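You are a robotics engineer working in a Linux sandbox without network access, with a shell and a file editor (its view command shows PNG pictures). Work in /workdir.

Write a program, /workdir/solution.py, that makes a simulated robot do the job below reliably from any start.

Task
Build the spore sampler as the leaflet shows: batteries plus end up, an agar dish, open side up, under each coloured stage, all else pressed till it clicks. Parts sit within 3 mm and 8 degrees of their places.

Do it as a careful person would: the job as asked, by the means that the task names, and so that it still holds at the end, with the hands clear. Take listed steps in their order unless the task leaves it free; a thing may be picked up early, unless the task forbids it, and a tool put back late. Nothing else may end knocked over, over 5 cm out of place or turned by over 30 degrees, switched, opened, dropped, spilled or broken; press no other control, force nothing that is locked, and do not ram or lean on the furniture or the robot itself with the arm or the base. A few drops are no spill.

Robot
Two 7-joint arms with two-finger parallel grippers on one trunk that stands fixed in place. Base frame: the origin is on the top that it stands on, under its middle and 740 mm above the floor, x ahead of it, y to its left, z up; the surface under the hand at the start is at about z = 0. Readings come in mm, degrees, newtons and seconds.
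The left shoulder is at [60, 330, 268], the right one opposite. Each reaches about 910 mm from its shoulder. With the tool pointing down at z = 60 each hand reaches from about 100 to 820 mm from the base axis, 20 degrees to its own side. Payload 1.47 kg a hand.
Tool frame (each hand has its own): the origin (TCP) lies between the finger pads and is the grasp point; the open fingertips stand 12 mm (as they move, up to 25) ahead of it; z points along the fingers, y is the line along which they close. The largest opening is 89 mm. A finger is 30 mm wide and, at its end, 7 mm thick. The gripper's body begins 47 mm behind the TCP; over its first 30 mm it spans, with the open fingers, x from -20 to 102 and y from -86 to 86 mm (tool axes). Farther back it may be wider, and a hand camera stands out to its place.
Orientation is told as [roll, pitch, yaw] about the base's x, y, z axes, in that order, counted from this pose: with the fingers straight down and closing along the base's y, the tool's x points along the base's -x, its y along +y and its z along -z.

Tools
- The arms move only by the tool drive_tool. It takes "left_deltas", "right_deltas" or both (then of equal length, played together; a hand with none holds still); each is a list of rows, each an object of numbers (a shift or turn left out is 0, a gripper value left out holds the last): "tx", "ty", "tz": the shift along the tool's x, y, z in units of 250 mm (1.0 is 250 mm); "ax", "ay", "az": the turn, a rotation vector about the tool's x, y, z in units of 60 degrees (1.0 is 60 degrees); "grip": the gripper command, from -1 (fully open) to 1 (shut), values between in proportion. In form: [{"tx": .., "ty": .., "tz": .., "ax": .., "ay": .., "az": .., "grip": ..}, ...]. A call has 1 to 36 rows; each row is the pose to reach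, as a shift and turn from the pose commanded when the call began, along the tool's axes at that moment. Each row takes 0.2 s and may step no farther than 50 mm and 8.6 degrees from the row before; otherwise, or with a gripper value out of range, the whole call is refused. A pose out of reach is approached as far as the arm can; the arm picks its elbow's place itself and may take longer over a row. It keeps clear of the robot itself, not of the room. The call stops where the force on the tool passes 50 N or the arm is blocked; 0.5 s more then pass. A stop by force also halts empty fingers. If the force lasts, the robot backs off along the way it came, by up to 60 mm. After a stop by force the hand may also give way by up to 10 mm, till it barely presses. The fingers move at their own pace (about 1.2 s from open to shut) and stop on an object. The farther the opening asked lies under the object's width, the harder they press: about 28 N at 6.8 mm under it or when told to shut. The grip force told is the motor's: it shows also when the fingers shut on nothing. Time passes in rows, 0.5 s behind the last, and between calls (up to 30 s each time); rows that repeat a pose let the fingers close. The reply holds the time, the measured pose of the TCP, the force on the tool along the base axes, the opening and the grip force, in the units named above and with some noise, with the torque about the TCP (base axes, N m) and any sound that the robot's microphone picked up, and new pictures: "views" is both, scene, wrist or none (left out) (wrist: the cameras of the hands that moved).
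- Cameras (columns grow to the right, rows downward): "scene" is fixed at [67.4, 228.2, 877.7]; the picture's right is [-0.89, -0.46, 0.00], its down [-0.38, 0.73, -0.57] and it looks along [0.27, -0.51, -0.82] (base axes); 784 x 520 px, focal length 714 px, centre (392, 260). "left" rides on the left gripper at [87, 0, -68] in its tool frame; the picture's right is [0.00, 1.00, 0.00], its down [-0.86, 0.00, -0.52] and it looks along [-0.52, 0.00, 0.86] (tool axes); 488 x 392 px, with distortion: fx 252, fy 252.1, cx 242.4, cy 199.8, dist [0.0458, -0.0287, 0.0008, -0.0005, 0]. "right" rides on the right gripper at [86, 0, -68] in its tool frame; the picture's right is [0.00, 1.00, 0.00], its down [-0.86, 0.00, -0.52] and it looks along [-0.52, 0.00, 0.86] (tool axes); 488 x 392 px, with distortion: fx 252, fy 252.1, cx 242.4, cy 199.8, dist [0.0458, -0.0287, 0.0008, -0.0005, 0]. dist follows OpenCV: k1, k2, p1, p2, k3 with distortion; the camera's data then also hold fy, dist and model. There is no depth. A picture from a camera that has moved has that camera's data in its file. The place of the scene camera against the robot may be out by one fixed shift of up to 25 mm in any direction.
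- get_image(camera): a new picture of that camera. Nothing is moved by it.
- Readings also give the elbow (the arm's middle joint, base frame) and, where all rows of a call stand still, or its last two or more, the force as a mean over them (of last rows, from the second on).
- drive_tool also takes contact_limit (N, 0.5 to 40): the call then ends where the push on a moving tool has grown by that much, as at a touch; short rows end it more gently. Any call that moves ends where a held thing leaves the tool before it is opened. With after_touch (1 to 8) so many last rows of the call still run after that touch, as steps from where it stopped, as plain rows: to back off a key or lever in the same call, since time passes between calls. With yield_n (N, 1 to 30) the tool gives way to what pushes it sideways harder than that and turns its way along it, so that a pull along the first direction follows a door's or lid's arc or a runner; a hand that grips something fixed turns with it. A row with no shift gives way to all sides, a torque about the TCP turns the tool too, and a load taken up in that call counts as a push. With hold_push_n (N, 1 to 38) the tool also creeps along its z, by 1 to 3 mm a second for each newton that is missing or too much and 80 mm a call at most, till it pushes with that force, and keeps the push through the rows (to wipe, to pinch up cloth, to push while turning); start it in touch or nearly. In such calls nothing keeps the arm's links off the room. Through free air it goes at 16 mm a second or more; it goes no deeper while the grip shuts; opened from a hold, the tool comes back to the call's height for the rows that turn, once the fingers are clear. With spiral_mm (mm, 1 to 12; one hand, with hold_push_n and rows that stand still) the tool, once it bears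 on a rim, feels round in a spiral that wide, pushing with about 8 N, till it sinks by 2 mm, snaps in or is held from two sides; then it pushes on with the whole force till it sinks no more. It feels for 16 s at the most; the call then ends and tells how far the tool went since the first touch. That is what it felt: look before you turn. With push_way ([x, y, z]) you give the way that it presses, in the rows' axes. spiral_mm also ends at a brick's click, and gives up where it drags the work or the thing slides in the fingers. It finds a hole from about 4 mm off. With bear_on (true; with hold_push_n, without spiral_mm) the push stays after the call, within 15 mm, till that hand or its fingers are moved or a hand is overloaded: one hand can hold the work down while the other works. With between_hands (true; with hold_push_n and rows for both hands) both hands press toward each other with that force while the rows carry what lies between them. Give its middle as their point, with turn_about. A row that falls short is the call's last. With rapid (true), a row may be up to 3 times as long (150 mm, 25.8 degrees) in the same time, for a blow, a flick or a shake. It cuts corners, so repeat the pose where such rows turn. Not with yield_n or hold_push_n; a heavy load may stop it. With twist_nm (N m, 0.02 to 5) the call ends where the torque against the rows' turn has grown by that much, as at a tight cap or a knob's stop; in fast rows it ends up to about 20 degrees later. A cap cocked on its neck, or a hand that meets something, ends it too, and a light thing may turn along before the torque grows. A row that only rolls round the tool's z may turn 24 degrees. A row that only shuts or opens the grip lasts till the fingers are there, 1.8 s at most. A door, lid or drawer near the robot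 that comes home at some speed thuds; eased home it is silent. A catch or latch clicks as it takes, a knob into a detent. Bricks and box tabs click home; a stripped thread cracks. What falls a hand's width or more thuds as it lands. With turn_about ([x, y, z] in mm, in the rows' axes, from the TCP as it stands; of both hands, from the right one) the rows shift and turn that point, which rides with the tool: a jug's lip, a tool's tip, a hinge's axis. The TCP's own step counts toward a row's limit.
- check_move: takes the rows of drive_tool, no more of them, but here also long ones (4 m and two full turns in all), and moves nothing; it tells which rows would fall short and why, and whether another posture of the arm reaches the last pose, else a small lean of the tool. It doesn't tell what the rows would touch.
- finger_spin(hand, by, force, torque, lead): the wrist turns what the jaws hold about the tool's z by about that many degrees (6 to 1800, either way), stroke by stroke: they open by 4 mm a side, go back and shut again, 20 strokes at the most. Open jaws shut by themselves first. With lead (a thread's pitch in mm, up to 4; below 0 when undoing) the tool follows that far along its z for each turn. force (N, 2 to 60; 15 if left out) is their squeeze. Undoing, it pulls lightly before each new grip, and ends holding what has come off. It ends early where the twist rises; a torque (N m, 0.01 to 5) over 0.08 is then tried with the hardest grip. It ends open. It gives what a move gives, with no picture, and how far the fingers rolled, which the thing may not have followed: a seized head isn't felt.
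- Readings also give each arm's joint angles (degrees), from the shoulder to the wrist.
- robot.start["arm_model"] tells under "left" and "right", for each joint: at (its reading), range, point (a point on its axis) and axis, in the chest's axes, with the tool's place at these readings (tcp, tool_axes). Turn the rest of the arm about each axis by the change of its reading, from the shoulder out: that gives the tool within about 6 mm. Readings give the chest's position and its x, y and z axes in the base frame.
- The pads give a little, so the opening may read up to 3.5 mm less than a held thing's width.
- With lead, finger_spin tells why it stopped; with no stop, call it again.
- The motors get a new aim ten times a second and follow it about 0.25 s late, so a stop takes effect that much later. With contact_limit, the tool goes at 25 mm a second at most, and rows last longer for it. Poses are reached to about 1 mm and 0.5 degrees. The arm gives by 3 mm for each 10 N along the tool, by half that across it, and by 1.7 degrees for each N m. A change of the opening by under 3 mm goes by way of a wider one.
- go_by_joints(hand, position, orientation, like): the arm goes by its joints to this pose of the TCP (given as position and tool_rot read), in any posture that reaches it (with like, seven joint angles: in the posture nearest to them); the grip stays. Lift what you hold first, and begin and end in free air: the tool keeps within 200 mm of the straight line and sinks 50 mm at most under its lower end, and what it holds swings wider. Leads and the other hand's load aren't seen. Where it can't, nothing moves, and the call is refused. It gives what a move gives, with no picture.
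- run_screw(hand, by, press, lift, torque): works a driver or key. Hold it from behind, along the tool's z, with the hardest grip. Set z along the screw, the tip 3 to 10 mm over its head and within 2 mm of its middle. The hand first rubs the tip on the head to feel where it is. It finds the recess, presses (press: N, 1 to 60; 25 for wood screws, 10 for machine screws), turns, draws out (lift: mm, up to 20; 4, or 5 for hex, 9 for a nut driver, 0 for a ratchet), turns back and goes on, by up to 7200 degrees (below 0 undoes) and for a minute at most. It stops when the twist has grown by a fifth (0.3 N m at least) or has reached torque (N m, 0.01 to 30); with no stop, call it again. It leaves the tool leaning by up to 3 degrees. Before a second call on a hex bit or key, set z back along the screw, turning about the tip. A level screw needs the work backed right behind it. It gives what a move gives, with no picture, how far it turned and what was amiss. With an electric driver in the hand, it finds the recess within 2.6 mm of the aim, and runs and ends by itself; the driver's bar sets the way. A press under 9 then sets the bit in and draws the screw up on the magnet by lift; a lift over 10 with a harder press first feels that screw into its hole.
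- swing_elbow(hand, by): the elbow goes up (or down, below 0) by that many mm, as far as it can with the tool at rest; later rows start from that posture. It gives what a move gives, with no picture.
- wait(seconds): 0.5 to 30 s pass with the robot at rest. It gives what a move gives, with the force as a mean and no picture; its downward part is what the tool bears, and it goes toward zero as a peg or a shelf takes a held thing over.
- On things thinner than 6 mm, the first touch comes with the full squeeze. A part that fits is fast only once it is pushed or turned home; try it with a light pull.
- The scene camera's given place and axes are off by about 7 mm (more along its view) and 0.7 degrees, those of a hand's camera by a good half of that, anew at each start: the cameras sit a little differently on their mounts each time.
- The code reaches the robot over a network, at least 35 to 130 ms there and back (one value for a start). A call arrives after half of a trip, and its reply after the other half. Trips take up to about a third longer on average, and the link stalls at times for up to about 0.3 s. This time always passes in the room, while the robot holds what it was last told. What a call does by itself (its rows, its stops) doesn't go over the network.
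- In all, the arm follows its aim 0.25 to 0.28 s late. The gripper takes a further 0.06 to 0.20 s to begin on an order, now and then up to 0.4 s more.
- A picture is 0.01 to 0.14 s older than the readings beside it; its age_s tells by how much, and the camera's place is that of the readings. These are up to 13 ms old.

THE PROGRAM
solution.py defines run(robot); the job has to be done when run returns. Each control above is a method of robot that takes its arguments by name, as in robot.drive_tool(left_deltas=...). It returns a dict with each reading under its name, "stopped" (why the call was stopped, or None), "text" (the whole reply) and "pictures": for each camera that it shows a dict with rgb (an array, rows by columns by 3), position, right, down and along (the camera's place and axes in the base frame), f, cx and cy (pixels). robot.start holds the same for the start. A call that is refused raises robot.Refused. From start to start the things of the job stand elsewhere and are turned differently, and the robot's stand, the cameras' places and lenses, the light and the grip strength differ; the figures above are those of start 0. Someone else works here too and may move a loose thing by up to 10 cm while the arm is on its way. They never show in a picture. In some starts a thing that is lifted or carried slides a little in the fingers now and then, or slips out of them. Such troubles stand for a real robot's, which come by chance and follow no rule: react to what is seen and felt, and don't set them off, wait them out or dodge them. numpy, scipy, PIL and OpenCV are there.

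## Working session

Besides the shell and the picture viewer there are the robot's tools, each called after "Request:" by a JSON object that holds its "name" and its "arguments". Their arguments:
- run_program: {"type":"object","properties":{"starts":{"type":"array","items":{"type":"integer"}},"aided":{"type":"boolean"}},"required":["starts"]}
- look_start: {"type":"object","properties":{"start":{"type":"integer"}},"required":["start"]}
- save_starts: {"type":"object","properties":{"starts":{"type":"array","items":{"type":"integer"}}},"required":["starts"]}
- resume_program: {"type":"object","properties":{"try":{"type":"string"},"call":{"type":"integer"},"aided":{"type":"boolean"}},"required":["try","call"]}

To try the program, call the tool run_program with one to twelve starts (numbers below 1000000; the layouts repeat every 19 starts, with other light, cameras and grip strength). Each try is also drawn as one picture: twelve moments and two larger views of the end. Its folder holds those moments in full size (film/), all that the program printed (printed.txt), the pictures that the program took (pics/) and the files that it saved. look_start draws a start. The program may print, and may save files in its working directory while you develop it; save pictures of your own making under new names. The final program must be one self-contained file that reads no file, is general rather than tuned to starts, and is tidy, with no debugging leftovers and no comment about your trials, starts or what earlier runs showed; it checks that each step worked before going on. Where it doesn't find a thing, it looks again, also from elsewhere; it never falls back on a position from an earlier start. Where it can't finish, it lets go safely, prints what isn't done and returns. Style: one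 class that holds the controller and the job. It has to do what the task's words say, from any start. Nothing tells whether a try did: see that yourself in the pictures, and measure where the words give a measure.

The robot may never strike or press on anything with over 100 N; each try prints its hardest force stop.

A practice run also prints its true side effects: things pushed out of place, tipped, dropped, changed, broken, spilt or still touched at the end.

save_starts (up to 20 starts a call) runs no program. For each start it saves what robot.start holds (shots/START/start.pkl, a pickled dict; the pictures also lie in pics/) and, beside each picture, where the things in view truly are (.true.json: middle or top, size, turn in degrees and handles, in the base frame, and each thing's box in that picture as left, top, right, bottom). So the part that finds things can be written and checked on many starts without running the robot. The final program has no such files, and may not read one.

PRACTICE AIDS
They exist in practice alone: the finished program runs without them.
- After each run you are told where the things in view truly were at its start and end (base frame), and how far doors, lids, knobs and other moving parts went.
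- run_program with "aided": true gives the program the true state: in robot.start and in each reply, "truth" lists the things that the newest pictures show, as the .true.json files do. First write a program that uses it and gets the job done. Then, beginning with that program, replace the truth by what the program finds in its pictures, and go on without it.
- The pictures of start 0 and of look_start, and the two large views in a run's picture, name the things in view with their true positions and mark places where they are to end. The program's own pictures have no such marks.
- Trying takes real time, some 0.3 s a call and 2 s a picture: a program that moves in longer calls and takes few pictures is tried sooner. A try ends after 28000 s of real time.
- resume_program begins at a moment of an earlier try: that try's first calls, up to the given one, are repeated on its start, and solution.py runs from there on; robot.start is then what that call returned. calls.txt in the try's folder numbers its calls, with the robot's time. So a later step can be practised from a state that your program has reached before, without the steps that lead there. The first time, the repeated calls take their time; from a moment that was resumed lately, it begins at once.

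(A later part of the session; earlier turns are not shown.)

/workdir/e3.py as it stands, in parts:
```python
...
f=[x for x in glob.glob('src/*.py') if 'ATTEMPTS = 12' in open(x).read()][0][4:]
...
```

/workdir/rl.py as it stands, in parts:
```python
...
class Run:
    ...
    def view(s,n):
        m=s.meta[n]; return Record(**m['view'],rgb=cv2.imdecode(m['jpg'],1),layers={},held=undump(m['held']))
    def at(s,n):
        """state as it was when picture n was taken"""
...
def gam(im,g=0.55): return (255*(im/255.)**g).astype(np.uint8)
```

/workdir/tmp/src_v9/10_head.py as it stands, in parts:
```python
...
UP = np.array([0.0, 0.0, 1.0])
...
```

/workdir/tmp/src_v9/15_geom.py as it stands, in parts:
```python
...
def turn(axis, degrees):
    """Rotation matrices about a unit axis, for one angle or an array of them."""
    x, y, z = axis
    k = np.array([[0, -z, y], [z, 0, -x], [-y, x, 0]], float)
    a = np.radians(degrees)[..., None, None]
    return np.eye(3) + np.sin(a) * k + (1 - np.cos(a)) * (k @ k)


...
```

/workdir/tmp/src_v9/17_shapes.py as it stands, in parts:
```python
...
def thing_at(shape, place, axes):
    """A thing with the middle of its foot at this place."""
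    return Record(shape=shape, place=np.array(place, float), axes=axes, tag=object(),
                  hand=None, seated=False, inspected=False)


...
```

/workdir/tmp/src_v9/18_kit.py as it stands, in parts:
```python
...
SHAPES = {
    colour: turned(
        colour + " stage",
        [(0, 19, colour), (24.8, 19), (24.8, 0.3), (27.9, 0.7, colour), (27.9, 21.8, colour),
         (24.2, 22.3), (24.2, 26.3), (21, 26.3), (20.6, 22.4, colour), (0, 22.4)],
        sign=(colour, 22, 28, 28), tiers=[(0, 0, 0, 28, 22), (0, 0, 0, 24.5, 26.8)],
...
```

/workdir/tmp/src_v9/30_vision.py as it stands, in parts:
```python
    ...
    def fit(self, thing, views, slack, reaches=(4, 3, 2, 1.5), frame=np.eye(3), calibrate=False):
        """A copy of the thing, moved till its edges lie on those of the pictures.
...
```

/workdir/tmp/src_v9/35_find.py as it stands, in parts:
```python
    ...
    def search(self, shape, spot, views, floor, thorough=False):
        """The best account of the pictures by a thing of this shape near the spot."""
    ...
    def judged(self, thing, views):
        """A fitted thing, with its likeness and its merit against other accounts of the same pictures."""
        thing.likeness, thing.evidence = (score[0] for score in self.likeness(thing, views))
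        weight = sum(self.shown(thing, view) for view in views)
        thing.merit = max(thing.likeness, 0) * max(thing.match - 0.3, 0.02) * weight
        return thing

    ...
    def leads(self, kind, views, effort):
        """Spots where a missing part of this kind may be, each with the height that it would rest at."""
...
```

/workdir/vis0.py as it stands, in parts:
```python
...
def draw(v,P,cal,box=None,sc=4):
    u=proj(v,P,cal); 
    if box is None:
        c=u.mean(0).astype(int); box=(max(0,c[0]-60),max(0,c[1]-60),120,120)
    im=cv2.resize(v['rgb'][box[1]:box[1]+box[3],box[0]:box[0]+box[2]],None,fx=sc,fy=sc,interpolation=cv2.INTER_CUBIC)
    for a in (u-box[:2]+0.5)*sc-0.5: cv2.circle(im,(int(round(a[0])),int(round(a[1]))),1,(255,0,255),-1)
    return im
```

Request:
{"name": "run_program", "arguments": {"starts": [107,108,109,110,111,112,113,114,115,116,117,118]}}

```text
start 107: the program ran to its end; ended at 763 s after 608 calls; force stops 0; side effects: none; picture: runs/041_start107/film.png
truly, at the start (base frame, mm): sampler base middle [393.0, -280.0, 35.0], turned -90.0 degrees; agar dish middle [535.0, -551.0, 14.0], turned 82.0 degrees; agar dish middle [53.0, -545.0, 8.0], turned -87.0 degrees; agar dish middle [314.0, -304.0, 17.0], turned -50.0 degrees; agar dish middle [162.0, -641.0, 8.0], turned 113.0 degrees; agar dish middle [449.0, -473.0, 17.0], turned -150.0 degrees; sampler battery middle [228.0, -487.0, 34.0], turned 37.0 degrees; sampler battery middle [193.0, -334.0, 34.0], turned -17.0 degrees; blue jet stage middle [502.0, 4.0, 23.0], turned -123.0 degrees; green jet stage middle [483.0, -85.0, 23.0], turned -90.0 degrees; yellow jet stage middle [408.0, 0.0, 23.0], turned 180.0 degrees; red jet stage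 middle [380.0, -103.0, 23.0], turned -137.0 degrees; inlet cone middle [227.0, -129.0, 29.0], turned -135.0 degrees; dust cap middle [326.0, -494.0, 17.0], turned 72.0 degrees; battery cover middle [258.0, -550.0, 20.0], turned -90.0 degrees; spore sampler parts board middle [358.0, -280.0, 13.0], turned -90.0 degrees
truly, at the end (base frame, mm): sampler base middle [393.0, -280.0, 35.0], turned -90.0 degrees; purple jet stage middle [393.0, -275.0, 69.0], turned 145.0 degrees; blue jet stage middle [393.0, -275.0, 91.0], turned -154.0 degrees; green jet stage middle [393.0, -275.0, 113.0], turned -105.0 degrees; yellow jet stage middle [393.0, -275.0, 135.0], turned 148.0 degrees; red jet stage middle [393.0, -275.0, 157.0], turned -170.0 degrees; inlet cone middle [393.0, -275.0, 186.0], turned 178.0 degrees; dust cap middle [393.0, -275.0, 203.0], turned 116.0 degrees; flow meter middle [393.0, -206.0, 80.0], turned -127.0 degrees; battery cover middle [393.0, -346.0, 66.0], turned -90.0 degrees
The spore sampler is built.
608 763s END t 763 net 9 pops 1
271 379s seek [535.3, -549.4, 13.1] {'dish': 1}
280 392s   found [64, 67] agar dish [532.4, -549.5, 7.1] tilt 22.1 like 0.79 match 0.92  cpu 0
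431 558s   EV pop | None w 38.6
446 582s   pushed purple stage right lean 60 un 0
608 763s END t 763 net 9 pops 1
t 763 calls 608 pics 116 cpu 28 net 9 pops 1

start 108: the program ran to its end; ended at 955 s after 752 calls; force stops 0; side effects: none; picture: runs/041_start108/film.png
truly, at the start (base frame, mm): sampler base middle [451.0, -35.0, 35.0], turned -100.0 degrees; agar dish middle [337.0, -116.0, 17.0], turned -177.0 degrees; agar dish middle [177.0, -265.0, 13.0], turned -176.0 degrees; agar dish middle [348.0, -247.0, 17.0], turned 64.0 degrees; agar dish middle [595.0, -374.0, 8.0], turned 80.0 degrees; sampler battery middle [150.0, 52.0, 13.0], turned 89.0 degrees; sampler battery middle [312.0, -482.0, 25.0], turned 161.0 degrees; purple jet stage middle [256.0, -21.0, 23.0], turned 32.0 degrees; blue jet stage middle [536.0, 195.0, 21.0], turned -176.0 degrees; green jet stage middle [483.0, 115.0, 23.0], turned -90.0 degrees; yellow jet stage middle [378.0, 205.0, 23.0], turned -90.0 degrees; red jet stage middle [284.0, 164.0, 23.0], turned 31.0 degrees; inlet cone middle [311.0, 71.0, 29.0], turned -67.0 degrees; dust cap middle [217.0, -95.0, 17.0], turned 13.0 degrees; flow meter middle [332.0, -61.0, 47.0], turned 117.0 degrees; battery cover middle [228.0, -384.0, 20.0], turned 2.0 degrees
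truly, at the end (base frame, mm): sampler base middle [451.0, -35.0, 35.0], turned -100.0 degrees; purple jet stage middle [452.0, -30.0, 69.0], turned -25.0 degrees; blue jet stage middle [452.0, -30.0, 91.0], turned 157.0 degrees; green jet stage middle [452.0, -30.0, 113.0], turned -99.0 degrees; yellow jet stage middle [452.0, -30.0, 135.0], turned -116.0 degrees; red jet stage middle [452.0, -30.0, 157.0], turned 6.0 degrees; inlet cone middle [452.0, -30.0, 186.0], turned -90.0 degrees; dust cap middle [451.0, -30.0, 203.0], turned 47.0 degrees; flow meter middle [464.0, 38.0, 80.0], turned -44.0 degrees; battery cover middle [440.0, -100.0, 66.0], turned 80.0 degrees
The spore sampler is built.
752 955s END t 955 net 9 pops 0
62 112s seek [150.2, 51.7, 12.2] {'battery': 1}
70 144s   found [26, 29] battery [175.1, 51.6, 12.3] tilt 89.4 like 0.45 match 0.69  cpu 4
70 144s plan battery [175.1, 51.6, 12.3] tilt 89 left cost 16.6 lean 88/8 w 26 open 38 seat False cpu 0.8
96 186s plan battery [242.7, -200.2, 21.9] tilt 90 left cost 18.7 lean 45/45 w 26 open 38 seat False cpu 0.5
114 207s   EV thud | None w 6.9
115 208s   EV None | stopped in row 2 (left hand): the held thing left the tool; the commanded pose is now the mea
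t 955 calls 752 pics 152 cpu 44 net 9 pops 0

start 109: the program ran to its end; ended at 841 s after 670 calls; force stops 0; side effects: none; picture: runs/041_start109/film.png
truly, at the start (base frame, mm): sampler base middle [393.0, -80.0, 35.0], turned -90.0 degrees; agar dish middle [252.0, -234.0, 17.0], turned -7.0 degrees; agar dish middle [542.0, -366.0, 13.0], turned -13.0 degrees; agar dish middle [411.0, -296.0, 17.0], turned -18.0 degrees; agar dish middle [297.0, -107.0, 17.0], turned -9.0 degrees; sampler battery middle [295.0, -167.0, 34.0], turned 6.0 degrees; sampler battery middle [328.0, -364.0, 34.0], turned -17.0 degrees; purple jet stage middle [303.0, 79.0, 23.0], turned -122.0 degrees; blue jet stage middle [468.0, 205.0, 23.0], turned -90.0 degrees; green jet stage middle [483.0, 115.0, 23.0], turned -90.0 degrees; yellow jet stage middle [211.0, 171.0, 23.0], turned 5.0 degrees; red jet stage middle [292.0, 168.0, 23.0], turned -123.0 degrees; inlet cone middle [203.0, -101.0, 29.0], turned 74.0 degrees; dust cap middle [179.0, 30.0, 13.0], turned -96.0 degrees; flow meter middle [246.0, -164.0, 47.0], turned 12.0 degrees; battery cover middle [172.0, -361.0, 18.0], turned -135.0 degrees
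truly, at the end (base frame, mm): sampler base middle [393.0, -80.0, 35.0], turned -90.0 degrees; purple jet stage middle [393.0, -75.0, 69.0], turned -152.0 degrees; blue jet stage middle [393.0, -75.0, 91.0], turned -121.0 degrees; green jet stage middle [393.0, -75.0, 113.0], turned -100.0 degrees; yellow jet stage middle [393.0, -75.0, 135.0], turned -24.0 degrees; red jet stage middle [393.0, -75.0, 157.0], turned -157.0 degrees; inlet cone middle [393.0, -75.0, 186.0], turned 92.0 degrees; dust cap middle [393.0, -75.0, 203.0], turned -49.0 degrees; flow meter middle [393.0, -6.0, 80.0], turned -109.0 degrees; battery cover middle [393.0, -146.0, 66.0], turned -90.0 degrees
The spore sampler is built.
670 841s END t 841 net 9 pops 0
110 184s seek [172.0, -361.9, 16.6] {'cover': 1}
121 203s   found [38, 41] battery cover [174.1, -361.9, 6.8] tilt 8.7 like 0.69 match 0.82  cpu 1
333 448s   EV None | stopped in row 2 (right hand): the held thing left the tool; the commanded pose is now the measured one w 0.1
334 449s seek [483.5, 114.8, 88.9] {'green': 1}
343 459s   found [78, 81] green stage [485.0, 106.5, 9.0] tilt 0.0 like 0.66 match 0.80  cpu 0
451 589s seek [542.8, -366.4, 12.3] {'dish': 1}
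461 602s   found [98, 101] agar
t 841 calls 670 pics 132 cpu 31 net 9 pops 0

start 110: the program ran to its end; ended at 803 s after 656 calls; force stops 0; side effects: none; picture: runs/041_start110/film.png
truly, at the start (base frame, mm): sampler base middle [393.0, -130.0, 35.0], turned -90.0 degrees; agar dish middle [494.0, -144.0, 17.0], turned 69.0 degrees; agar dish middle [456.0, -292.0, 17.0], turned 159.0 degrees; agar dish middle [260.0, -371.0, 17.0], turned 74.0 degrees; agar dish middle [200.0, -301.0, 17.0], turned 122.0 degrees; agar dish middle [378.0, -334.0, 17.0], turned 167.0 degrees; sampler battery middle [227.0, -97.0, 34.0], turned 51.0 degrees; sampler battery middle [302.0, -73.0, 34.0], turned -121.0 degrees; purple jet stage middle [380.0, 48.0, 23.0], turned 115.0 degrees; blue jet stage middle [480.0, 89.0, 23.0], turned -61.0 degrees; green jet stage middle [271.0, 151.0, 23.0], turned 57.0 degrees; yellow jet stage middle [380.0, 136.0, 23.0], turned -120.0 degrees; red jet stage middle [175.0, 11.0, 20.0], turned -81.0 degrees; inlet cone middle [167.0, -173.0, 25.0], turned -5.0 degrees; dust cap middle [228.0, -188.0, 17.0], turned -95.0 degrees; flow meter middle [271.0, -179.0, 47.0], turned -94.0 degrees
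truly, at the end (base frame, mm): sampler base middle [393.0, -130.0, 35.0], turned -90.0 degrees; purple jet stage middle [393.0, -125.0, 69.0], turned 100.0 degrees; blue jet stage middle [393.0, -125.0, 91.0], turned -77.0 degrees; green jet stage middle [393.0, -125.0, 113.0], turned 26.0 degrees; yellow jet stage middle [393.0, -125.0, 135.0], turned -150.0 degrees; red jet stage middle [393.0, -125.0, 157.0], turned -49.0 degrees; inlet cone middle [393.0, -125.0, 186.0], turned 36.0 degrees; dust cap middle [393.0, -125.0, 203.0], turned -81.0 degrees; flow meter middle [393.0, -56.0, 80.0], turned -94.0 degrees; battery cover middle [393.0, -196.0, 66.0], turned 90.0 degrees
The spore sampler is built.
656 803s END t 803 net 9 pops 0
434 546s travel False left [-40.0, 760.0, 380.0] -> [261.9, -370.2, 123.0] cpu 0.6
464 585s seek [175.9, 10.7, 18.9] {'red': 1}
473 601s   found [93, 96] red stage [179.2, 10.0, 5.6] tilt 15.0 like 0.69 match 0.80  cpu 0
513 644s seek [167.3, -173.1, 25.0] {'cone': 1}
522 658s   found [102, 104] inlet cone [171.2, -173.4, 5.2] tilt 11.2 like 0.58 match 0.76  cpu 0
656 803s END t 803 net 9 pops 0
t 803 calls 656 pics 120 cpu 30 net 9 pops 0

start 111: the program ran to its end; ended at 762 s after 629 calls; force stops 0; side effects: none; picture: runs/041_start111/film.png
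truly, at the start (base frame, mm): sampler base middle [394.0, -218.0, 35.0], turned 80.0 degrees; agar dish middle [437.0, -7.0, 17.0], turned -92.0 degrees; agar dish middle [567.0, -297.0, 8.0], turned -78.0 degrees; agar dish middle [236.0, -441.0, 8.0], turned -80.0 degrees; agar dish middle [151.0, -212.0, 17.0], turned 7.0 degrees; agar dish middle [265.0, -191.0, 17.0], turned -25.0 degrees; sampler battery middle [447.0, 97.0, 34.0], turned -24.0 degrees; sampler battery middle [256.0, 91.0, 34.0], turned -43.0 degrees; purple jet stage middle [345.0, 101.0, 23.0], turned 84.0 degrees; blue jet stage middle [418.0, 255.0, 23.0], turned -90.0 degrees; green jet stage middle [433.0, 165.0, 23.0], turned -90.0 degrees; yellow jet stage middle [328.0, 255.0, 23.0], turned -90.0 degrees; red jet stage middle [233.0, 229.0, 23.0], turned 57.0 degrees; inlet cone middle [125.0, 183.0, 26.0], turned 108.0 degrees; dust cap middle [159.0, 110.0, 17.0], turned -67.0 degrees; flow meter middle [236.0, -364.0, 38.0], turned 104.0 degrees
truly, at the end (base frame, mm): sampler base middle [394.0, -218.0, 35.0], turned 80.0 degrees; agar dish middle [393.0, -222.0, 129.0], turned 27.0 degrees; purple jet stage middle [393.0, -223.0, 69.0], turned 61.0 degrees; blue jet stage middle [393.0, -223.0, 91.0], turned -128.0 degrees; green jet stage middle [393.0, -223.0, 113.0], turned -128.0 degrees; yellow jet stage middle [393.0, -223.0, 135.0], turned -146.0 degrees; red jet stage middle [393.0, -223.0, 157.0], turned 2.0 degrees; inlet cone middle [393.0, -223.0, 186.0], turned 23.0 degrees; dust cap middle [393.0, -223.0, 202.0], turned -132.0 degrees; flow meter middle [382.0, -291.0, 80.0], turned 51.0 degrees; battery cover middle [405.0, -153.0, 66.0], turned 80.0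 degrees
The spore sampler is built.
629 762s END t 762 net 9 pops 0
114 180s seek [121.0, -56.3, 16.3] {'cover': 1}
123 194s   found [37, 40] battery cover [123.6, -56.1, 4.9] tilt 13.8 like 0.69 match 0.70  cpu 1
468 591s seek [124.4, 183.1, 24.3] {'cone': 1}
475 602s   found [101, 103] inlet cone [129.3, 183.8, 6.4] tilt 14.1 like 0.63 match 0.75  cpu 0
629 762s END t 762 net 9 pops 0
t 762 calls 629 pics 119 cpu 25 net 9 pops 0

start 112: the program ran to its end; ended at 814 s after 661 calls; force stops 0; side effects: none; picture: runs/041_start112/film.png
truly, at the start (base frame, mm): sampler base middle [393.0, -130.0, 35.0], turned -90.0 degrees; agar dish middle [264.0, -278.0, 17.0], turned 77.0 degrees; agar dish middle [249.0, -489.0, 8.0], turned 133.0 degrees; agar dish middle [485.0, -64.0, 17.0], turned 61.0 degrees; agar dish middle [304.0, -192.0, 17.0], turned 101.0 degrees; agar dish middle [205.0, -148.0, 17.0], turned 100.0 degrees; sampler battery middle [130.0, -226.0, 25.0], turned 47.0 degrees; sampler battery middle [363.0, -426.0, 34.0], turned 33.0 degrees; purple jet stage middle [563.0, 132.0, 14.0], turned 178.0 degrees; blue jet stage middle [468.0, 155.0, 23.0], turned -90.0 degrees; green jet stage middle [479.0, 47.0, 23.0], turned -109.0 degrees; yellow jet stage middle [315.0, 97.0, 23.0], turned 170.0 degrees; red jet stage middle [190.0, 111.0, 23.0], turned 81.0 degrees; inlet cone middle [191.0, -70.0, 29.0], turned 115.0 degrees; dust cap middle [174.0, 8.0, 8.0], turned -62.0 degrees; flow meter middle [211.0, -238.0, 47.0], turned -119.0 degrees
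truly, at the end (base frame, mm): sampler base middle [393.0, -130.0, 35.0], turned -90.0 degrees; purple jet stage middle [393.0, -125.0, 69.0], turned 163.0 degrees; blue jet stage middle [393.0, -125.0, 91.0], turned -121.0 degrees; green jet stage middle [393.0, -125.0, 113.0], turned -124.0 degrees; yellow jet stage middle [393.0, -125.0, 135.0], turned 154.0 degrees; red jet stage middle [393.0, -125.0, 157.0], turned 49.0 degrees; inlet cone middle [393.0, -125.0, 186.0], turned 85.0 degrees; dust cap middle [392.0, -125.0, 203.0], turned -92.0 degrees; flow meter middle [393.0, -56.0, 80.0], turned 119.0 degrees; battery cover middle [393.0, -196.0, 66.0], turned -90.0 degrees
The spore sampler is built.
661 814s END t 814 net 9 pops 0
125 214s seek [177.5, -349.5, 17.9] {'cover': 1}
138 236s   found [38, 41] battery cover [179.2, -349.1, 7.4] tilt 9.7 like 0.71 match 0.85  cpu 1
474 603s seek [190.5, 110.0, 21.6] {'red': 1}
483 615s   found [97, 100] red stage [190.4, 110.9, 9.0] tilt 0.0 like 0.69 match 0.79  cpu 0
519 654s seek [191.9, -71.9, 28.3] {'cone': 1}
528 666s   found [106, 109] inlet cone [191.6, -70.4, 9.0] tilt 0.0 like 0.62 match 0.81  cpu 0
661 814s END t 814 net 9 pops 0
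t 814 calls 661 pics 125 cpu 24 net 9 pops 0

start 113: the program ran to its end; ended at 837 s after 662 calls; force stops 0; side effects: none; picture: runs/041_start113/film.png
truly, at the start (base frame, mm): sampler base middle [393.0, -80.0, 35.0], turned -90.0 degrees; agar dish middle [426.0, -229.0, 17.0], turned -87.0 degrees; agar dish middle [477.0, -351.0, 17.0], turned 28.0 degrees; agar dish middle [495.0, 9.0, 17.0], turned -85.0 degrees; agar dish middle [579.0, -368.0, 8.0], turned 147.0 degrees; agar dish middle [414.0, -340.0, 17.0], turned 75.0 degrees; sampler battery middle [401.0, -287.0, 34.0], turned 83.0 degrees; sampler battery middle [354.0, -445.0, 25.0], turned -12.0 degrees; purple jet stage middle [193.0, 166.0, 23.0], turned 179.0 degrees; blue jet stage middle [388.0, 92.0, 23.0], turned -122.0 degrees; green jet stage middle [590.0, 191.0, 14.0], turned 30.0 degrees; yellow jet stage middle [378.0, 205.0, 23.0], turned -90.0 degrees; red jet stage middle [140.0, 86.0, 14.0], turned -165.0 degrees; inlet cone middle [173.0, -24.0, 26.0], turned 168.0 degrees; dust cap middle [116.0, -115.0, 8.0], turned 40.0 degrees; flow meter middle [203.0, -202.0, 47.0], turned 106.0 degrees
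truly, at the end (base frame, mm): sampler base middle [393.0, -80.0, 35.0], turned -90.0 degrees; purple jet stage middle [393.0, -75.0, 69.0], turned 150.0 degrees; blue jet stage middle [393.0, -75.0, 91.0], turned -137.0 degrees; green jet stage middle [393.0, -75.0, 113.0], turned -1.0 degrees; yellow jet stage middle [393.0, -75.0, 135.0], turned -105.0 degrees; red jet stage middle [393.0, -75.0, 157.0], turned 149.0 degrees; inlet cone middle [393.0, -75.0, 186.0], turned 119.0 degrees; dust cap middle [393.0, -75.0, 203.0], turned 68.0 degrees; flow meter middle [393.0, -6.0, 80.0], turned -15.0 degrees; battery cover middle [393.0, -146.0, 66.0], turned 90.0 degrees
The spore sampler is built.
662 837s END t 837 net 9 pops 0
66 125s seek [400.4, -286.8, 33.9] {'battery': 1}
78 148s   found [28, 31] battery [466.2, -259.7, 9.0] tilt 0.0 like 0.40 match 0.76  cpu 6
176 272s   EV None | stopped in row 1 (right hand): the held thing left the tool; the commanded pose is now the measured one w 0.1
177 273s seek [392.7, -74.8, 66.0] {'dish': 1}
186 286s   found [53, 56] agar dish [391.1, -75.5, 54.9] tilt 0.0 like 0.68 match 0.77  cpu 1
515 664s seek [172.6, -24.0, 26.2] {'cone': 1}
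524 675s   found [112, 115] inlet cone [
t 837 calls 662 pics 131 cpu 32 net 9 pops 0

start 114: the program ran to its end; ended at 845 s after 669 calls; force stops 0; side effects: none; picture: runs/041_start114/film.png
truly, at the start (base frame, mm): sampler base middle [415.0, -246.0, 35.0], turned 105.0 degrees; agar dish middle [304.0, -667.0, 8.0], turned -94.0 degrees; agar dish middle [277.0, -560.0, 17.0], turned -68.0 degrees; agar dish middle [271.0, -448.0, 17.0], turned 136.0 degrees; agar dish middle [134.0, -471.0, 8.0], turned 177.0 degrees; agar dish middle [421.0, -553.0, 17.0], turned 146.0 degrees; sampler battery middle [422.0, -484.0, 34.0], turned 113.0 degrees; sampler battery middle [201.0, -633.0, 25.0], turned 164.0 degrees; purple jet stage middle [207.0, -122.0, 23.0], turned 20.0 degrees; blue jet stage middle [563.0, 0.0, 14.0], turned -13.0 degrees; green jet stage middle [483.0, -85.0, 23.0], turned -90.0 degrees; yellow jet stage middle [378.0, 5.0, 23.0], turned -90.0 degrees; red jet stage middle [294.0, -77.0, 23.0], turned 59.0 degrees; inlet cone middle [276.0, -213.0, 29.0], turned -127.0 degrees; dust cap middle [446.0, -415.0, 17.0], turned 3.0 degrees; flow meter middle [205.0, -41.0, 47.0], turned -154.0 degrees
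truly, at the end (base frame, mm): sampler base middle [415.0, -246.0, 35.0], turned 105.0 degrees; purple jet stage middle [416.0, -251.0, 69.0], turned 36.0 degrees; blue jet stage middle [416.0, -251.0, 91.0], turned -24.0 degrees; green jet stage middle [416.0, -251.0, 113.0], turned -120.0 degrees; yellow jet stage middle [416.0, -251.0, 135.0], turned -121.0 degrees; red jet stage middle [416.0, -251.0, 157.0], turned 27.0 degrees; inlet cone middle [416.0, -251.0, 186.0], turned -146.0 degrees; dust cap middle [416.0, -251.0, 203.0], turned 36.0 degrees; flow meter middle [434.0, -317.0, 80.0], turned 116.0 degrees; battery cover middle [398.0, -182.0, 66.0], turned -75.0 degrees
The spore sampler is built.
669 845s END t 845 net 9 pops 1
60 108s survey base [415.6, -245.9, 8.1] yaw 105 match 0.96 missing {} cpu 12
119 201s seek [171.3, -387.5, 17.0] {'cover': 1}
128 212s   found [37, 40] battery cover [173.0, -387.2, 6.6] tilt 8.5 like 0.68 match 0.69  cpu 1
128 212s plan battery cover [173.0, -387.2, 6.6] tilt 9 right cost 31.4 lean 45/39 w 43 open 55 seat False cpu 0.6
129 212s GO refused right [179.2, -375.7, 119.2] it found no way there; nothing moved
131 216s GO refused right [179.2, -375.7, 119.2] it found no way there; no
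t 845 calls 669 pics 122 cpu 30 net 9 pops 1

start 115: the program ran to its end; ended at 814 s after 662 calls; force stops 0; side effects: none; picture: runs/041_start115/film.png
truly, at the start (base frame, mm): sampler base middle [393.0, -130.0, 35.0], turned -90.0 degrees; agar dish middle [484.0, -94.0, 17.0], turned 66.0 degrees; agar dish middle [490.0, -202.0, 17.0], turned -60.0 degrees; agar dish middle [341.0, -273.0, 17.0], turned -177.0 degrees; agar dish middle [269.0, -496.0, 8.0], turned -80.0 degrees; sampler battery middle [447.0, -374.0, 34.0], turned 104.0 degrees; sampler battery middle [311.0, -34.0, 34.0], turned -147.0 degrees; purple jet stage middle [181.0, -135.0, 21.0], turned -151.0 degrees; blue jet stage middle [473.0, 146.0, 23.0], turned -52.0 degrees; green jet stage middle [471.0, 20.0, 23.0], turned -154.0 degrees; yellow jet stage middle [361.0, 118.0, 23.0], turned -167.0 degrees; red jet stage middle [248.0, 114.0, 23.0], turned 8.0 degrees; inlet cone middle [197.0, -15.0, 29.0], turned -91.0 degrees; dust cap middle [367.0, 49.0, 17.0], turned -176.0 degrees; flow meter middle [373.0, -366.0, 47.0], turned -59.0 degrees; battery cover middle [180.0, -420.0, 18.0], turned -28.0 degrees
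truly, at the end (base frame, mm): sampler base middle [393.0, -130.0, 35.0], turned -90.0 degrees; purple jet stage middle [393.0, -125.0, 69.0], turned -94.0 degrees; blue jet stage middle [393.0, -125.0, 91.0], turned -83.0 degrees; green jet stage middle [393.0, -125.0, 113.0], turned -161.0 degrees; yellow jet stage middle [393.0, -125.0, 135.0], turned 162.0 degrees; red jet stage middle [393.0, -125.0, 157.0], turned -25.0 degrees; inlet cone middle [393.0, -125.0, 186.0], turned -118.0 degrees; dust cap middle [393.0, -125.0, 203.0], turned 173.0 degrees; flow meter middle [393.0, -56.0, 80.0], turned 2.0 degrees; battery cover middle [393.0, -196.0, 66.0], turned -89.0 degrees
The spore sampler is built.
662 814s END t 814 net 9 pops 1
110 186s seek [179.5, -419.7, 18.4] {'cover': 1}
119 199s   found [38, 41] battery cover [181.9, -419.9, 7.7] tilt 13.7 like 0.75 match 0.87  cpu 1
145 239s   lower battery cover False from [0.3, -0.1, 11.1] to [0.4, -1.4, 4.3] F [1.5, 0.7, 0.3] un 1
189 296s seek [180.7, -134.3, 20.5] {'purple': 1}
198 308s   found [55, 58] purple stage [184.5, -134.3, 7.4] tilt 17.9 like 0.67 match 0.79  cpu 0
362 489s seek [174.7, -332.9, 13.1] {'dish': 1}
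373 507s   found [86, 89] agar dish [176.2, -332.7, 5
t 814 calls 662 pics 127 cpu 27 net 9 pops 1

start 116: the program ran to its end; ended at 1018 s after 738 calls; force stops 0; side effects: none; picture: runs/041_start116/film.png
truly, at the start (base frame, mm): sampler base middle [393.0, -80.0, 35.0], turned -90.0 degrees; agar dish middle [493.0, -213.0, 17.0], turned -157.0 degrees; agar dish middle [494.0, -305.0, 17.0], turned 31.0 degrees; agar dish middle [157.0, -78.0, 8.0], turned -65.0 degrees; agar dish middle [302.0, -75.0, 17.0], turned 19.0 degrees; agar dish middle [127.0, -252.0, 8.0], turned -121.0 degrees; sampler battery middle [334.0, -339.0, 34.0], turned 29.0 degrees; sampler battery middle [418.0, -253.0, 34.0], turned -40.0 degrees; purple jet stage middle [364.0, 116.0, 23.0], turned 136.0 degrees; blue jet stage middle [468.0, 205.0, 23.0], turned -90.0 degrees; green jet stage middle [483.0, 115.0, 23.0], turned -90.0 degrees; yellow jet stage middle [253.0, -8.0, 23.0], turned 178.0 degrees; red jet stage middle [212.0, 194.0, 23.0], turned -116.0 degrees; inlet cone middle [177.0, 110.0, 27.0], turned -84.0 degrees; dust cap middle [479.0, -34.0, 17.0], turned -66.0 degrees; flow meter middle [475.0, -112.0, 47.0], turned -107.0 degrees
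truly, at the end (base frame, mm): sampler base middle [393.0, -80.0, 35.0], turned -90.0 degrees; agar dish middle [393.0, -75.0, 151.0], turned -90.0 degrees; purple jet stage middle [393.0, -75.0, 69.0], turned 150.0 degrees; blue jet stage middle [393.0, -75.0, 91.0], turned -120.0 degrees; green jet stage middle [393.0, -75.0, 113.0], turned -119.0 degrees; yellow jet stage middle [393.0, -75.0, 135.0], turned 163.0 degrees; red jet stage middle [393.0, -75.0, 157.0], turned -161.0 degrees; inlet cone middle [393.0, -75.0, 186.0], turned -141.0 degrees; dust cap middle [393.0, -75.0, 203.0], turned -68.0 degrees; flow meter middle [393.0, -6.0, 80.0], turned -2.0 degrees; battery cover middle [393.0, -146.0, 66.0], turned -90.0 degrees
The spore sampler is built.
737 1018s END t 1018 net 9 pops 0
91 163s seek [334.7, -339.7, 33.9] {'battery': 1}
103 185s   found [34, 37] battery [286.6, -302.2, 9.0] tilt 0.0 like 0.37 match 0.70  cpu 5
162 318s seek done {'battery': 1}
162 318s seek [393.6, -80.0, 9.0] {'battery': 1}
170 338s   found [66, 69] battery [286.1, -303.3, 9.0] tilt 0.0 like 0.47 match 0.93  cpu 9
170 338s seek [286.1, -303.3, 33.9] {'battery': 1}
178 357s   found [70, 73] battery [286.6, -302.1, 9.0] tilt 0.0 like 0.39 match 0.69  cpu 6
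509 757s GO refused left [129.0, -250.3,
t 1018 calls 737 pics 159 cpu 64 net 9 pops 0

start 117: the program ran to its end; ended at 802 s after 656 calls; force stops 0; side effects: none; picture: runs/041_start117/film.png
truly, at the start (base frame, mm): sampler base middle [393.0, 20.0, 35.0], turned -90.0 degrees; agar dish middle [296.0, -174.0, 17.0], turned 6.0 degrees; agar dish middle [288.0, -111.0, 17.0], turned 89.0 degrees; agar dish middle [165.0, -244.0, 8.0], turned -160.0 degrees; agar dish middle [243.0, -237.0, 17.0], turned -44.0 degrees; agar dish middle [129.0, 63.0, 8.0], turned 178.0 degrees; sampler battery middle [504.0, 98.0, 34.0], turned 168.0 degrees; sampler battery middle [381.0, -150.0, 34.0], turned -109.0 degrees; purple jet stage middle [402.0, 195.0, 23.0], turned -18.0 degrees; blue jet stage middle [272.0, 173.0, 23.0], turned 24.0 degrees; green jet stage middle [483.0, 215.0, 23.0], turned -90.0 degrees; yellow jet stage middle [172.0, 187.0, 19.0], turned -68.0 degrees; red jet stage middle [391.0, 304.0, 23.0], turned 159.0 degrees; inlet cone middle [552.0, 307.0, 25.0], turned 163.0 degrees; dust cap middle [241.0, -30.0, 17.0], turned -121.0 degrees; flow meter middle [295.0, 39.0, 47.0], turned -15.0 degrees
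truly, at the end (base frame, mm): sampler base middle [393.0, 20.0, 35.0], turned -90.0 degrees; purple jet stage middle [393.0, 25.0, 69.0], turned -6.0 degrees; blue jet stage middle [393.0, 25.0, 91.0], turned -9.0 degrees; green jet stage middle [393.0, 25.0, 113.0], turned -91.0 degrees; yellow jet stage middle [393.0, 25.0, 135.0], turned -124.0 degrees; red jet stage middle [393.0, 25.0, 157.0], turned 115.0 degrees; inlet cone middle [393.0, 25.0, 186.0], turned 111.0 degrees; dust cap middle [393.0, 25.0, 203.0], turned -102.0 degrees; flow meter middle [393.0, 94.0, 80.0], turned 1.0 degrees; battery cover middle [393.0, -46.0, 66.0], turned -90.0 degrees
The spore sampler is built.
656 802s END t 802 net 9 pops 0
115 188s seek [181.1, -137.0, 18.3] {'cover': 1}
124 203s   found [38, 41] battery cover [183.2, -136.6, 9.4] tilt 10.4 like 0.77 match 0.91  cpu 1
391 498s seek [171.9, 187.0, 18.6] {'yellow': 1}
400 514s   found [86, 89] yellow stage [175.9, 187.6, 7.2] tilt 17.4 like 0.74 match 0.75  cpu 0
516 646s seek [551.3, 307.5, 25.3] {'cone': 1}
525 661s   found [106, 109] inlet cone [547.9, 307.6, 5.2] tilt 10.6 like 0.60 match 0.70  cpu 0
656 802s END t 802 net 9 pops 0
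t 802 calls 656 pics 125 cpu 32 net 9 pops 0

start 118: the program ran to its end; ended at 1297 s after 907 calls; force stops 0; side effects: none; picture: runs/041_start118/film.png
truly, at the start (base frame, mm): sampler base middle [393.0, 20.0, 35.0], turned -90.0 degrees; agar dish middle [543.0, -246.0, 12.0], turned -145.0 degrees; agar dish middle [370.0, -273.0, 17.0], turned 179.0 degrees; agar dish middle [373.0, -118.0, 17.0], turned -4.0 degrees; agar dish middle [225.0, -41.0, 17.0], turned -163.0 degrees; agar dish middle [302.0, -18.0, 17.0], turned 169.0 degrees; sampler battery middle [217.0, -194.0, 34.0], turned -13.0 degrees; sampler battery middle [189.0, -322.0, 13.0], turned 179.0 degrees; purple jet stage middle [385.0, 193.0, 23.0], turned -135.0 degrees; blue jet stage middle [468.0, 305.0, 23.0], turned -90.0 degrees; green jet stage middle [483.0, 215.0, 23.0], turned -90.0 degrees; yellow jet stage middle [378.0, 305.0, 23.0], turned -90.0 degrees; red jet stage middle [143.0, 153.0, 14.0], turned 98.0 degrees; inlet cone middle [242.0, 84.0, 29.0], turned -14.0 degrees; dust cap middle [248.0, -103.0, 17.0], turned -92.0 degrees; flow meter middle [325.0, -246.0, 47.0], turned 57.0 degrees
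truly, at the end (base frame, mm): sampler base middle [393.0, 20.0, 35.0], turned -90.0 degrees; purple jet stage middle [393.0, 25.0, 69.0], turned -121.0 degrees; blue jet stage middle [393.0, 25.0, 91.0], turned -134.0 degrees; green jet stage middle [393.0, 25.0, 113.0], turned -120.0 degrees; yellow jet stage middle [393.0, 25.0, 135.0], turned -134.0 degrees; red jet stage middle [393.0, 25.0, 157.0], turned 68.0 degrees; inlet cone middle [393.0, 25.0, 186.0], turned -32.0 degrees; dust cap middle [393.0, 25.0, 203.0], turned -91.0 degrees; flow meter middle [393.0, 94.0, 80.0], turned -124.0 degrees; battery cover middle [393.0, -46.0, 66.0], turned -90.0 degrees
The spore sampler is built.
907 1296s END t 1296 net 9 pops 0
76 145s   EV None | stopped in row 1 (left hand): the held thing left the tool; the commanded pose is now the measured one w 0.0
77 146s seek [218.3, -194.2, 88.8] {'battery': 1}
88 166s   found [29, 32] battery [181.4, -193.7, 13.4] tilt 91.1 like 0.57 match 0.86  cpu 3
88 166s plan battery [181.4, -193.7, 13.4] tilt 91 left cost 15.6 lean 88/3 w 26 open 38 seat False cpu 0.7
113 212s plan battery [213.7, -220.2, 21.9] tilt 90 left cost 21.0 lean 60/31 w 26 open 38 seat False cpu 0.4
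176 294s s
t 1296 calls 907 pics 202 cpu 74 net 9 pops 0
```

```bash
cd /workdir && cat tmp/t92.txt; awk '$1>=174 && $1<=400' runs/041_start118/log.txt | grep -v "sight\|held v\|EV None\|seek done {}" | cut -c1-150 | head -40; echo; grep -A16 "== install cover" runs/041_start114/log.txt | cut -c1-150
```

```text
0 cover [ 108.  -398.1    0. ] col 83 gap 26
2 dish [ 143.4 -341.5    0. ] col 84 gap 232
6 cover [ 120.7 -401.2    0. ] col 94 gap 57
6 cover [ 147. -365.    0.] col 94 gap 26
6 dish [ 145.3 -353.1    0. ] col 88 gap 96
7 cover [176.5 154.8   0. ] col 211 gap 25
8 battery [ 113.8 -389.6    0. ] col 80 gap 69
8 dish [ 142.2 -320.9    0. ] col 83 gap 64
8 dish [ 145.7 -348.1    0. ] col 88 gap 83
13 dish [ 187.4 -330.7    0. ] col 128 gap 202
13 dish [  85.4 -252.8    0. ] col 81 gap 170
14 dish [ 118.3 -266.4    0. ] col 86 gap 133
17 battery [  56.  -258.9    0. ] col 71 gap 96
[1216, 13]
176 294s   sits True v48 battery [408.4, -46.1, 20.8] tilt 1.4 like 0.47 match 0.94  off [-0.6, -0.0, -0.3]
176 294s == install battery
176 294s seek [189.9, -322.0, 13.0] {'battery': 1}
186 311s   found [49, 52] battery [189.8, -296.4, 13.0] tilt 92.1 like 0.56 match 0.85  cpu 3
186 311s plan battery [189.8, -296.4, 13.0] tilt 92 right cost 32.0 lean 90/45 w 50 open 62 seat False cpu 0.9
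198 330s   grip True w 50.3 at [200.3, -322.9, 35.5]
199 330s   gripped v55 battery [188.8, -296.7, 13.9] tilt 92.1 like 0.38 match 0.58  change [-0.6, 0.0, -0.5] appears [1.2, -0.4, -1.4] 1.2 deg
214 351s   lower battery True from [-0.3, 1.1, 41.7] to [0.2, 0.6, 0.9] F [-0.2, 0.2, -0.3] un 0
216 354s plan battery [213.7, -220.2, 21.9] tilt 90 left cost 23.0 lean 60/31 w 26 open 38 seat False cpu 0.4
224 369s seek [238.6, -220.2, 21.9] {'battery': 1}
231 381s   found [59, 61] battery [248.8, -231.5, 21.8] tilt 89.8 like 0.34 match 0.61  cpu 4
291 513s seek done {'battery': 1}
291 513s seek [392.9, 19.9, 9.0] {'battery': 1}
330 606s   found [94, 107] battery [213.7, -231.6, 22.2] tilt 90.5 like 0.39 match 0.76  cpu 7
330 606s seek [238.5, -231.2, 21.9] {'battery': 1}
338 625s   found [108, 111] battery [213.6, -231.8, 22.6] tilt 90.6 like 0.52 match 0.88  cpu 3
338 625s plan battery [213.6, -231.8, 22.6] tilt 91 left cost 23.3 lean 60/31 w 26 open 38 seat False cpu 0.4
351 648s   grip True w 26.3 at [253.2, -228.2, 41.5]
352 648s   gripped v114 battery [214.9, -231.4, 22.6] tilt 90.6 like 0.28 match 0.79  change [-0.0, 0.0, -0.0] appears [-0.5, -0.1, 0.5] 0.7 deg
364 669s   lower battery True from [-0.2, 0.3, 41.1] to [0.5, 0.3, 2.3] F [0.5, -0.4, 0.3] un 0
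366 672s plan battery [238.6, -220.2, 8.2] tilt 0 left cost 10.8 lean 0/0 w 26 open 38 seat True cpu 0.5
379 687s   grip True w 26.1 at [240.9, -221.2, 72.1]
380 687s   gripped v119 battery [239.7, -220.4, 8.6] tilt 0.0 like 0.48 match 0.95  change [-0.5, 0.0, -0.4] appears [0.1, 0.3, -0.1] 0.3 deg
393 705s   lower battery True from [0.2, -0.4, 40.9] to [0.2, 1.0, 0.6] F [0.8, 0.4, 0.4] un 0
396 709s   sits True v122 battery [376.4, -45.4, 20.5] tilt 1.0 like 0.39 match 0.81  off [-0.9, 0.8, -0.6]
396 709s == install cover
396 709s plan battery cover [449.4, -245.1, 9.0] tilt 0 left cost 5.4 lean 0/0 w 43 open 55 seat True cpu 0.4

119 201s == install cover
119 201s seek [171.3, -387.5, 17.0] {'cover': 1}
128 212s   found [37, 40] battery cover [173.0, -387.2, 6.6] tilt 8.5 like 0.68 match 0.69  cpu 1
128 212s seek done {}
128 212s plan battery cover [173.0, -387.2, 6.6] tilt 9 right cost 31.4 lean 45/39 w 43 open 55 seat False cpu 0.6
129 212s GO refused right [179.2, -375.7, 119.2] it found no way there; nothing moved
131 216s GO refused right [179.2, -375.7, 119.2] it found no way there; nothing moved
134 218s GO refused right [179.2, -375.7, 140.0] it found no way there; nothing moved
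136 221s GO refused right [179.2, -375.7, 119.2] it found no way there; nothing moved
139 223s GO refused right [179.2, -375.7, 140.0] it found no way there; nothing moved
139 223s travel False right [299.2, -375.7, 140.0] -> [179.2, -375.7, 119.2] cpu 0.2
139 223s plan battery cover [173.0, -387.2, 6.6] tilt 9 right cost 21.5 lean 37/31 w 77 open 89 seat True cpu 2.3
143 231s   sight v41 battery cover [172.8, -386.9, 6.6] tilt 8.5 like 0.73 match 0.72  moved [-0.3, 0.2, 0.0]
145 232s   sight v42 battery cover [172.5, -386.9, 6.6] tilt 8.5 like 0.66 match 0.53  moved [-0.2, 0.1, 0.0]
151 239s   grip True w 76.6 at [174.9, -391.6, 33.8]
152 239s   gripped v43 battery cover [173.0, -386.1, 7.4] tilt 8.5 like 0.66 match 0.53  change [-0.5, 0.0, -0.5] appears [-0.0, -0.2, 0.0] 0.8 deg
156 244s   held v44 battery cover [398.2, -181.6, 134.8] tilt 0.2 like 0.66 match 0.53  change [0.0, 0.0, 0.0] 0.0 deg
```

```bash
cd /workdir && cat > t93.py <<'E'
from rl import *
R=Run('041_start118'); S,v=R.at(61); V=[R.view(n) for n in (59,60,61)]; S.seat=S.base.place+S.base.axes@(66,-16,12)
B=SHAPES['battery']; ims=[]
print([ (s,f) for s,f in S.leads('battery',V,3)])
for yaw,pl in ((0,(213.6,-231.8,22)),(180,(248.8,-231.5,22))):
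    g=thing_at(B,pl,turn(UP,yaw)@turn((0,1,0),90)); f=S.judged(S.fit(g,V,[4,4,3,8,8,8],(5,3,2,1.5)),V); print(f.place,f.likeness,f.match,f.merit)
    ims+=[gam(draw(S,v,[f],w=50,sc=3),0.8) for v in V]
cv2.imwrite('tmp/a.png',np.hstack(ims)[...,::-1])
E
python3 t93.py; awk '$1>=216 && $1<=224' runs/041_start118/log.txt | cut -c1-150
```

```text
[(array([ 354., -132.]), np.float64(9.000441443625355)), (array([222., -66.]), np.float64(9.000441443625355)), (array([ 321., -261.]), np.float64(9.000441443625355)), (array([354., -87.]), np.float64(9.000441443625355)), (array([ 240., -231.]), np.float64(9.000441443625355)), (array([ 219., -231.]), np.float64(9.000441443625355)), (array([ 405., -339.]), 0), (array([ 420., -318.]), 0), (array([376.96, -46.08,  21.05]), np.float64(21.050787771570665))]
[ 213.9  -231.93   21.92] 0.41201765276667063 0.8537980085018122 47.916656669652404
[ 248.8  -231.42   21.76] 0.3461972182167463 0.5867177193673948 18.66104484938706
216 354s plan battery [213.7, -220.2, 21.9] tilt 90 left cost 23.0 lean 60/31 w 26 open 38 seat False cpu 0.4
224 369s   sight v58 battery [213.1, -217.8, 21.9] tilt 90.0 like 0.01 match 0.15  moved [-0.6, 2.4, -0.0]
224 369s seek [238.6, -220.2, 21.9] {'battery': 1}
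```

View /workdir/tmp/a.png

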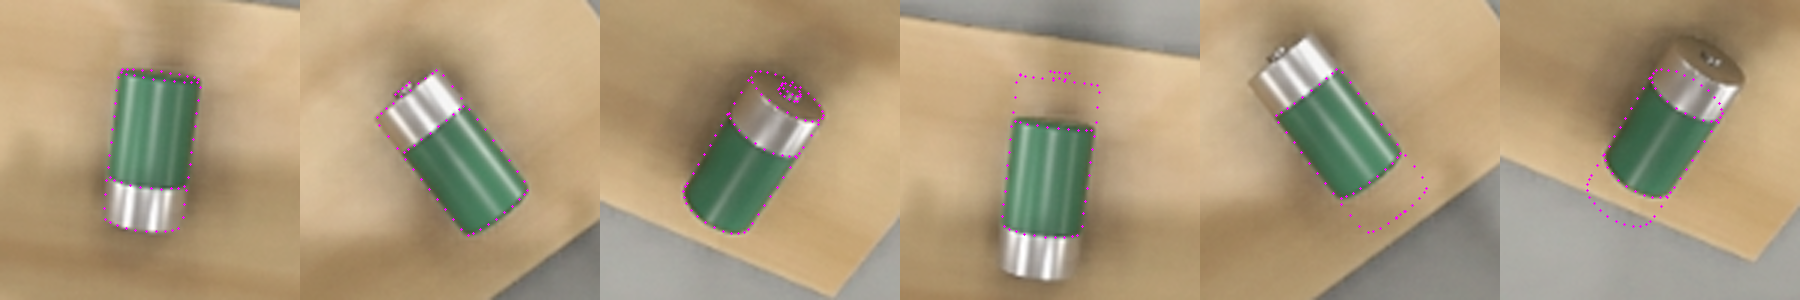

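```bash
cd /workdir && cat > t94.py <<'E'
import re,glob,numpy as np,collections
T=collections.defaultdict(list);F=collections.defaultdict(list);U=collections.defaultdict(list)
for f in sorted(glob.glob('runs/0[2-4]*/log.txt')):
    if int(f[5:8])<24: continue
    for l in open(f):
        m=re.search(r'found \[(\d+), (\d+)\] (.*?) \[.*tilt (\S+) like (\S+) match (\S+) (ERR\[(.*?)\])?',l)
        if m and int(m[2])-int(m[1])<6:
            k=m[3].split()[-1]; s=(round(float(m[5])*float(m[6]),2),float(m[5]),float(m[6]),int(float(m[4])),f[5:8]+f[14:17].strip('/'))
            (U if not m[7] else T if np.linalg.norm(eval(m[8]))<8 else F)[k].append(s)
for k in sorted(set(T)|set(F)|set(U)):
    print(k,len(T[k]),len(U[k]),'\n true',sorted(T[k])[:4],'\n false',sorted(F[k])[::-1][:6],'\n unk',sorted(U[k])[:12])
E
python3 t94.py
```

```text
battery 70 29 
 true [(0.27, 0.41, 0.67, 0, '03066'), (0.29, 0.47, 0.62, 90, '02951'), (0.31, 0.39, 0.8, 0, '03062'), (0.34, 0.42, 0.8, 0, '03061')] 
 false [(0.24, 0.35, 0.7, 90, '03064'), (0.19, 0.35, 0.54, 60, '03064'), (0.14, 0.33, 0.41, 64, '03064')] 
 unk [(0.21, 0.34, 0.61, 89, '041118'), (0.26, 0.37, 0.7, 0, '041116'), (0.27, 0.39, 0.69, 0, '041116'), (0.28, 0.44, 0.64, 55, '038101'), (0.3, 0.4, 0.76, 0, '041113'), (0.31, 0.45, 0.69, 89, '041108'), (0.34, 0.43, 0.78, 89, '03489'), (0.35, 0.4, 0.87, 0, '03898'), (0.35, 0.47, 0.74, 0, '041108'), (0.37, 0.51, 0.72, 0, '03895'), (0.37, 0.52, 0.71, 0, '03895'), (0.39, 0.48, 0.82, 57, '038101')]
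cap 8 4 
 true [(0.25, 0.42, 0.59, 14, '03063'), (0.52, 0.63, 0.82, 0, '03058'), (0.64, 0.74, 0.87, 0, '0272/l'), (0.65, 0.73, 0.89, 0, '03058')] 
 false [] 
 unk [(0.53, 0.57, 0.93, 164, '03173'), (0.73, 0.79, 0.93, 26, '03490'), (0.76, 0.79, 0.96, 27, '03171'), (0.78, 0.79, 0.99, 26, '041109')]
cone 29 26 
 true [(0.18, 0.32, 0.57, 123, '03069'), (0.19, 0.33, 0.59, 123, '03069'), (0.19, 0.44, 0.44, 123, '03065'), (0.2, 0.34, 0.58, 123, '03069')] 
 false [(0.18, 0.42, 0.42, 60, '03065'), (0.16, 0.38, 0.43, 60, '03069'), (0.11, 0.34, 0.31, 98, '03065')] 
 unk [(0.36, 0.56, 0.65, 15, '03178'), (0.37, 0.55, 0.68, 15, '041116'), (0.39, 0.56, 0.69, 10, '03179'), (0.41, 0.53, 0.78, 11, '03172'), (0.41, 0.56, 0.74, 0, '03180'), (0.41, 0.58, 0.71, 10, '03493'), (0.42, 0.55, 0.76, 16, '038106'), (0.42, 0.56, 0.75, 10, '03898'), (0.42, 0.57, 0.73, 11, '03491'), (0.42, 0.59, 0.72, 0, '03174'), (0.42, 0.6, 0.7, 10, '041117'), (0.43, 0.58, 0.74, 16, '03487')]
cover 8 94 
 true [(0.34, 0.45, 0.75, 88, '03067'), (0.35, 0.56, 0.63, 89, '03067'), (0.45, 0.65, 0.7, 0, '03069'), (0.5, 0.65, 0.77, 179, '03064')] 
 false [(0.46, 0.5, 0.91, 169, '03064'), (0.21, 0.39, 0.55, 27, '03067'), (0.2, 0.4, 0.5, 174, '03067')] 
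 unk [(0.26, 0.46, 0.56, 7, '03062'), (0.27, 0.44, 0.62, 89, '03067'), (0.28, 0.42, 0.66, 90, '03062'), (0.28, 0.42, 0.66, 90, '03063'), (0.31, 0.45, 0.69, 90, '03069'), (0.31, 0.47, 0.66, 90, '03062'), (0.32, 0.46, 0.7, 89, '03063'), (0.33, 0.46, 0.71, 90, '03070'), (0.33, 0.47, 0.7, 90, '03063'), (0.34, 0.5, 0.68, 90, '03062'), (0.35, 0.54, 0.65, 90, '03063'), (0.35, 0.56, 0.62, 9, '03058')]
dish 31 84 
 true [(0.41, 0.59, 0.7, 0, '02959'), (0.44, 0.65, 0.67, 19, '02951'), (0.46, 0.67, 0.69, 10, '02958'), (0.53, 0.66, 0.8, 18, '02958')] 
 false [] 
 unk [(0.3, 0.44, 0.69, 0, '038105'), (0.31, 0.43, 0.71, 0, '038105'), (0.32, 0.43, 0.74, 0, '038105'), (0.32, 0.43, 0.74, 0, '038105'), (0.32, 0.45, 0.71, 0, '038105'), (0.32, 0.46, 0.7, 0, '038105'), (0.33, 0.45, 0.74, 0, '038105'), (0.33, 0.47, 0.71, 0, '038105'), (0.34, 0.45, 0.75, 0, '038105'), (0.34, 0.45, 0.76, 0, '038105'), (0.34, 0.46, 0.73, 0, '038105'), (0.34, 0.46, 0.74, 0, '038105')]
meter 5 1 
 true [(0.31, 0.38, 0.82, 90, '03070'), (0.34, 0.43, 0.78, 90, '03063'), (0.36, 0.39, 0.92, 0, '0273/l'), (0.4, 0.49, 0.82, 90, '03068')] 
 false [(0.24, 0.35, 0.7, 36, '03070'), (0.1, 0.31, 0.33, 87, '03070')] 
 unk [(0.66, 0.73, 0.9, 0, '03182')]
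stage 44 32 
 true [(0.19, 0.47, 0.4, 0, '02950'), (0.21, 0.59, 0.36, 16, '02950'), (0.29, 0.59, 0.5, 136, '03063'), (0.3, 0.53, 0.56, 15, '02951')] 
 false [] 
 unk [(0.32, 0.46, 0.69, 89, '038104'), (0.32, 0.55, 0.59, 16, '038101'), (0.34, 0.6, 0.57, 0, '03180'), (0.36, 0.54, 0.66, 15, '041108'), (0.37, 0.63, 0.59, 0, '03174'), (0.38, 0.61, 0.63, 17, '03182'), (0.41, 0.63, 0.65, 19, '041108'), (0.41, 0.64, 0.64, 16, '038100'), (0.42, 0.57, 0.73, 15, '03489'), (0.43, 0.63, 0.69, 15, '03487'), (0.44, 0.62, 0.71, 178, '038104'), (0.44, 0.67, 0.66, 0, '03897')]
```

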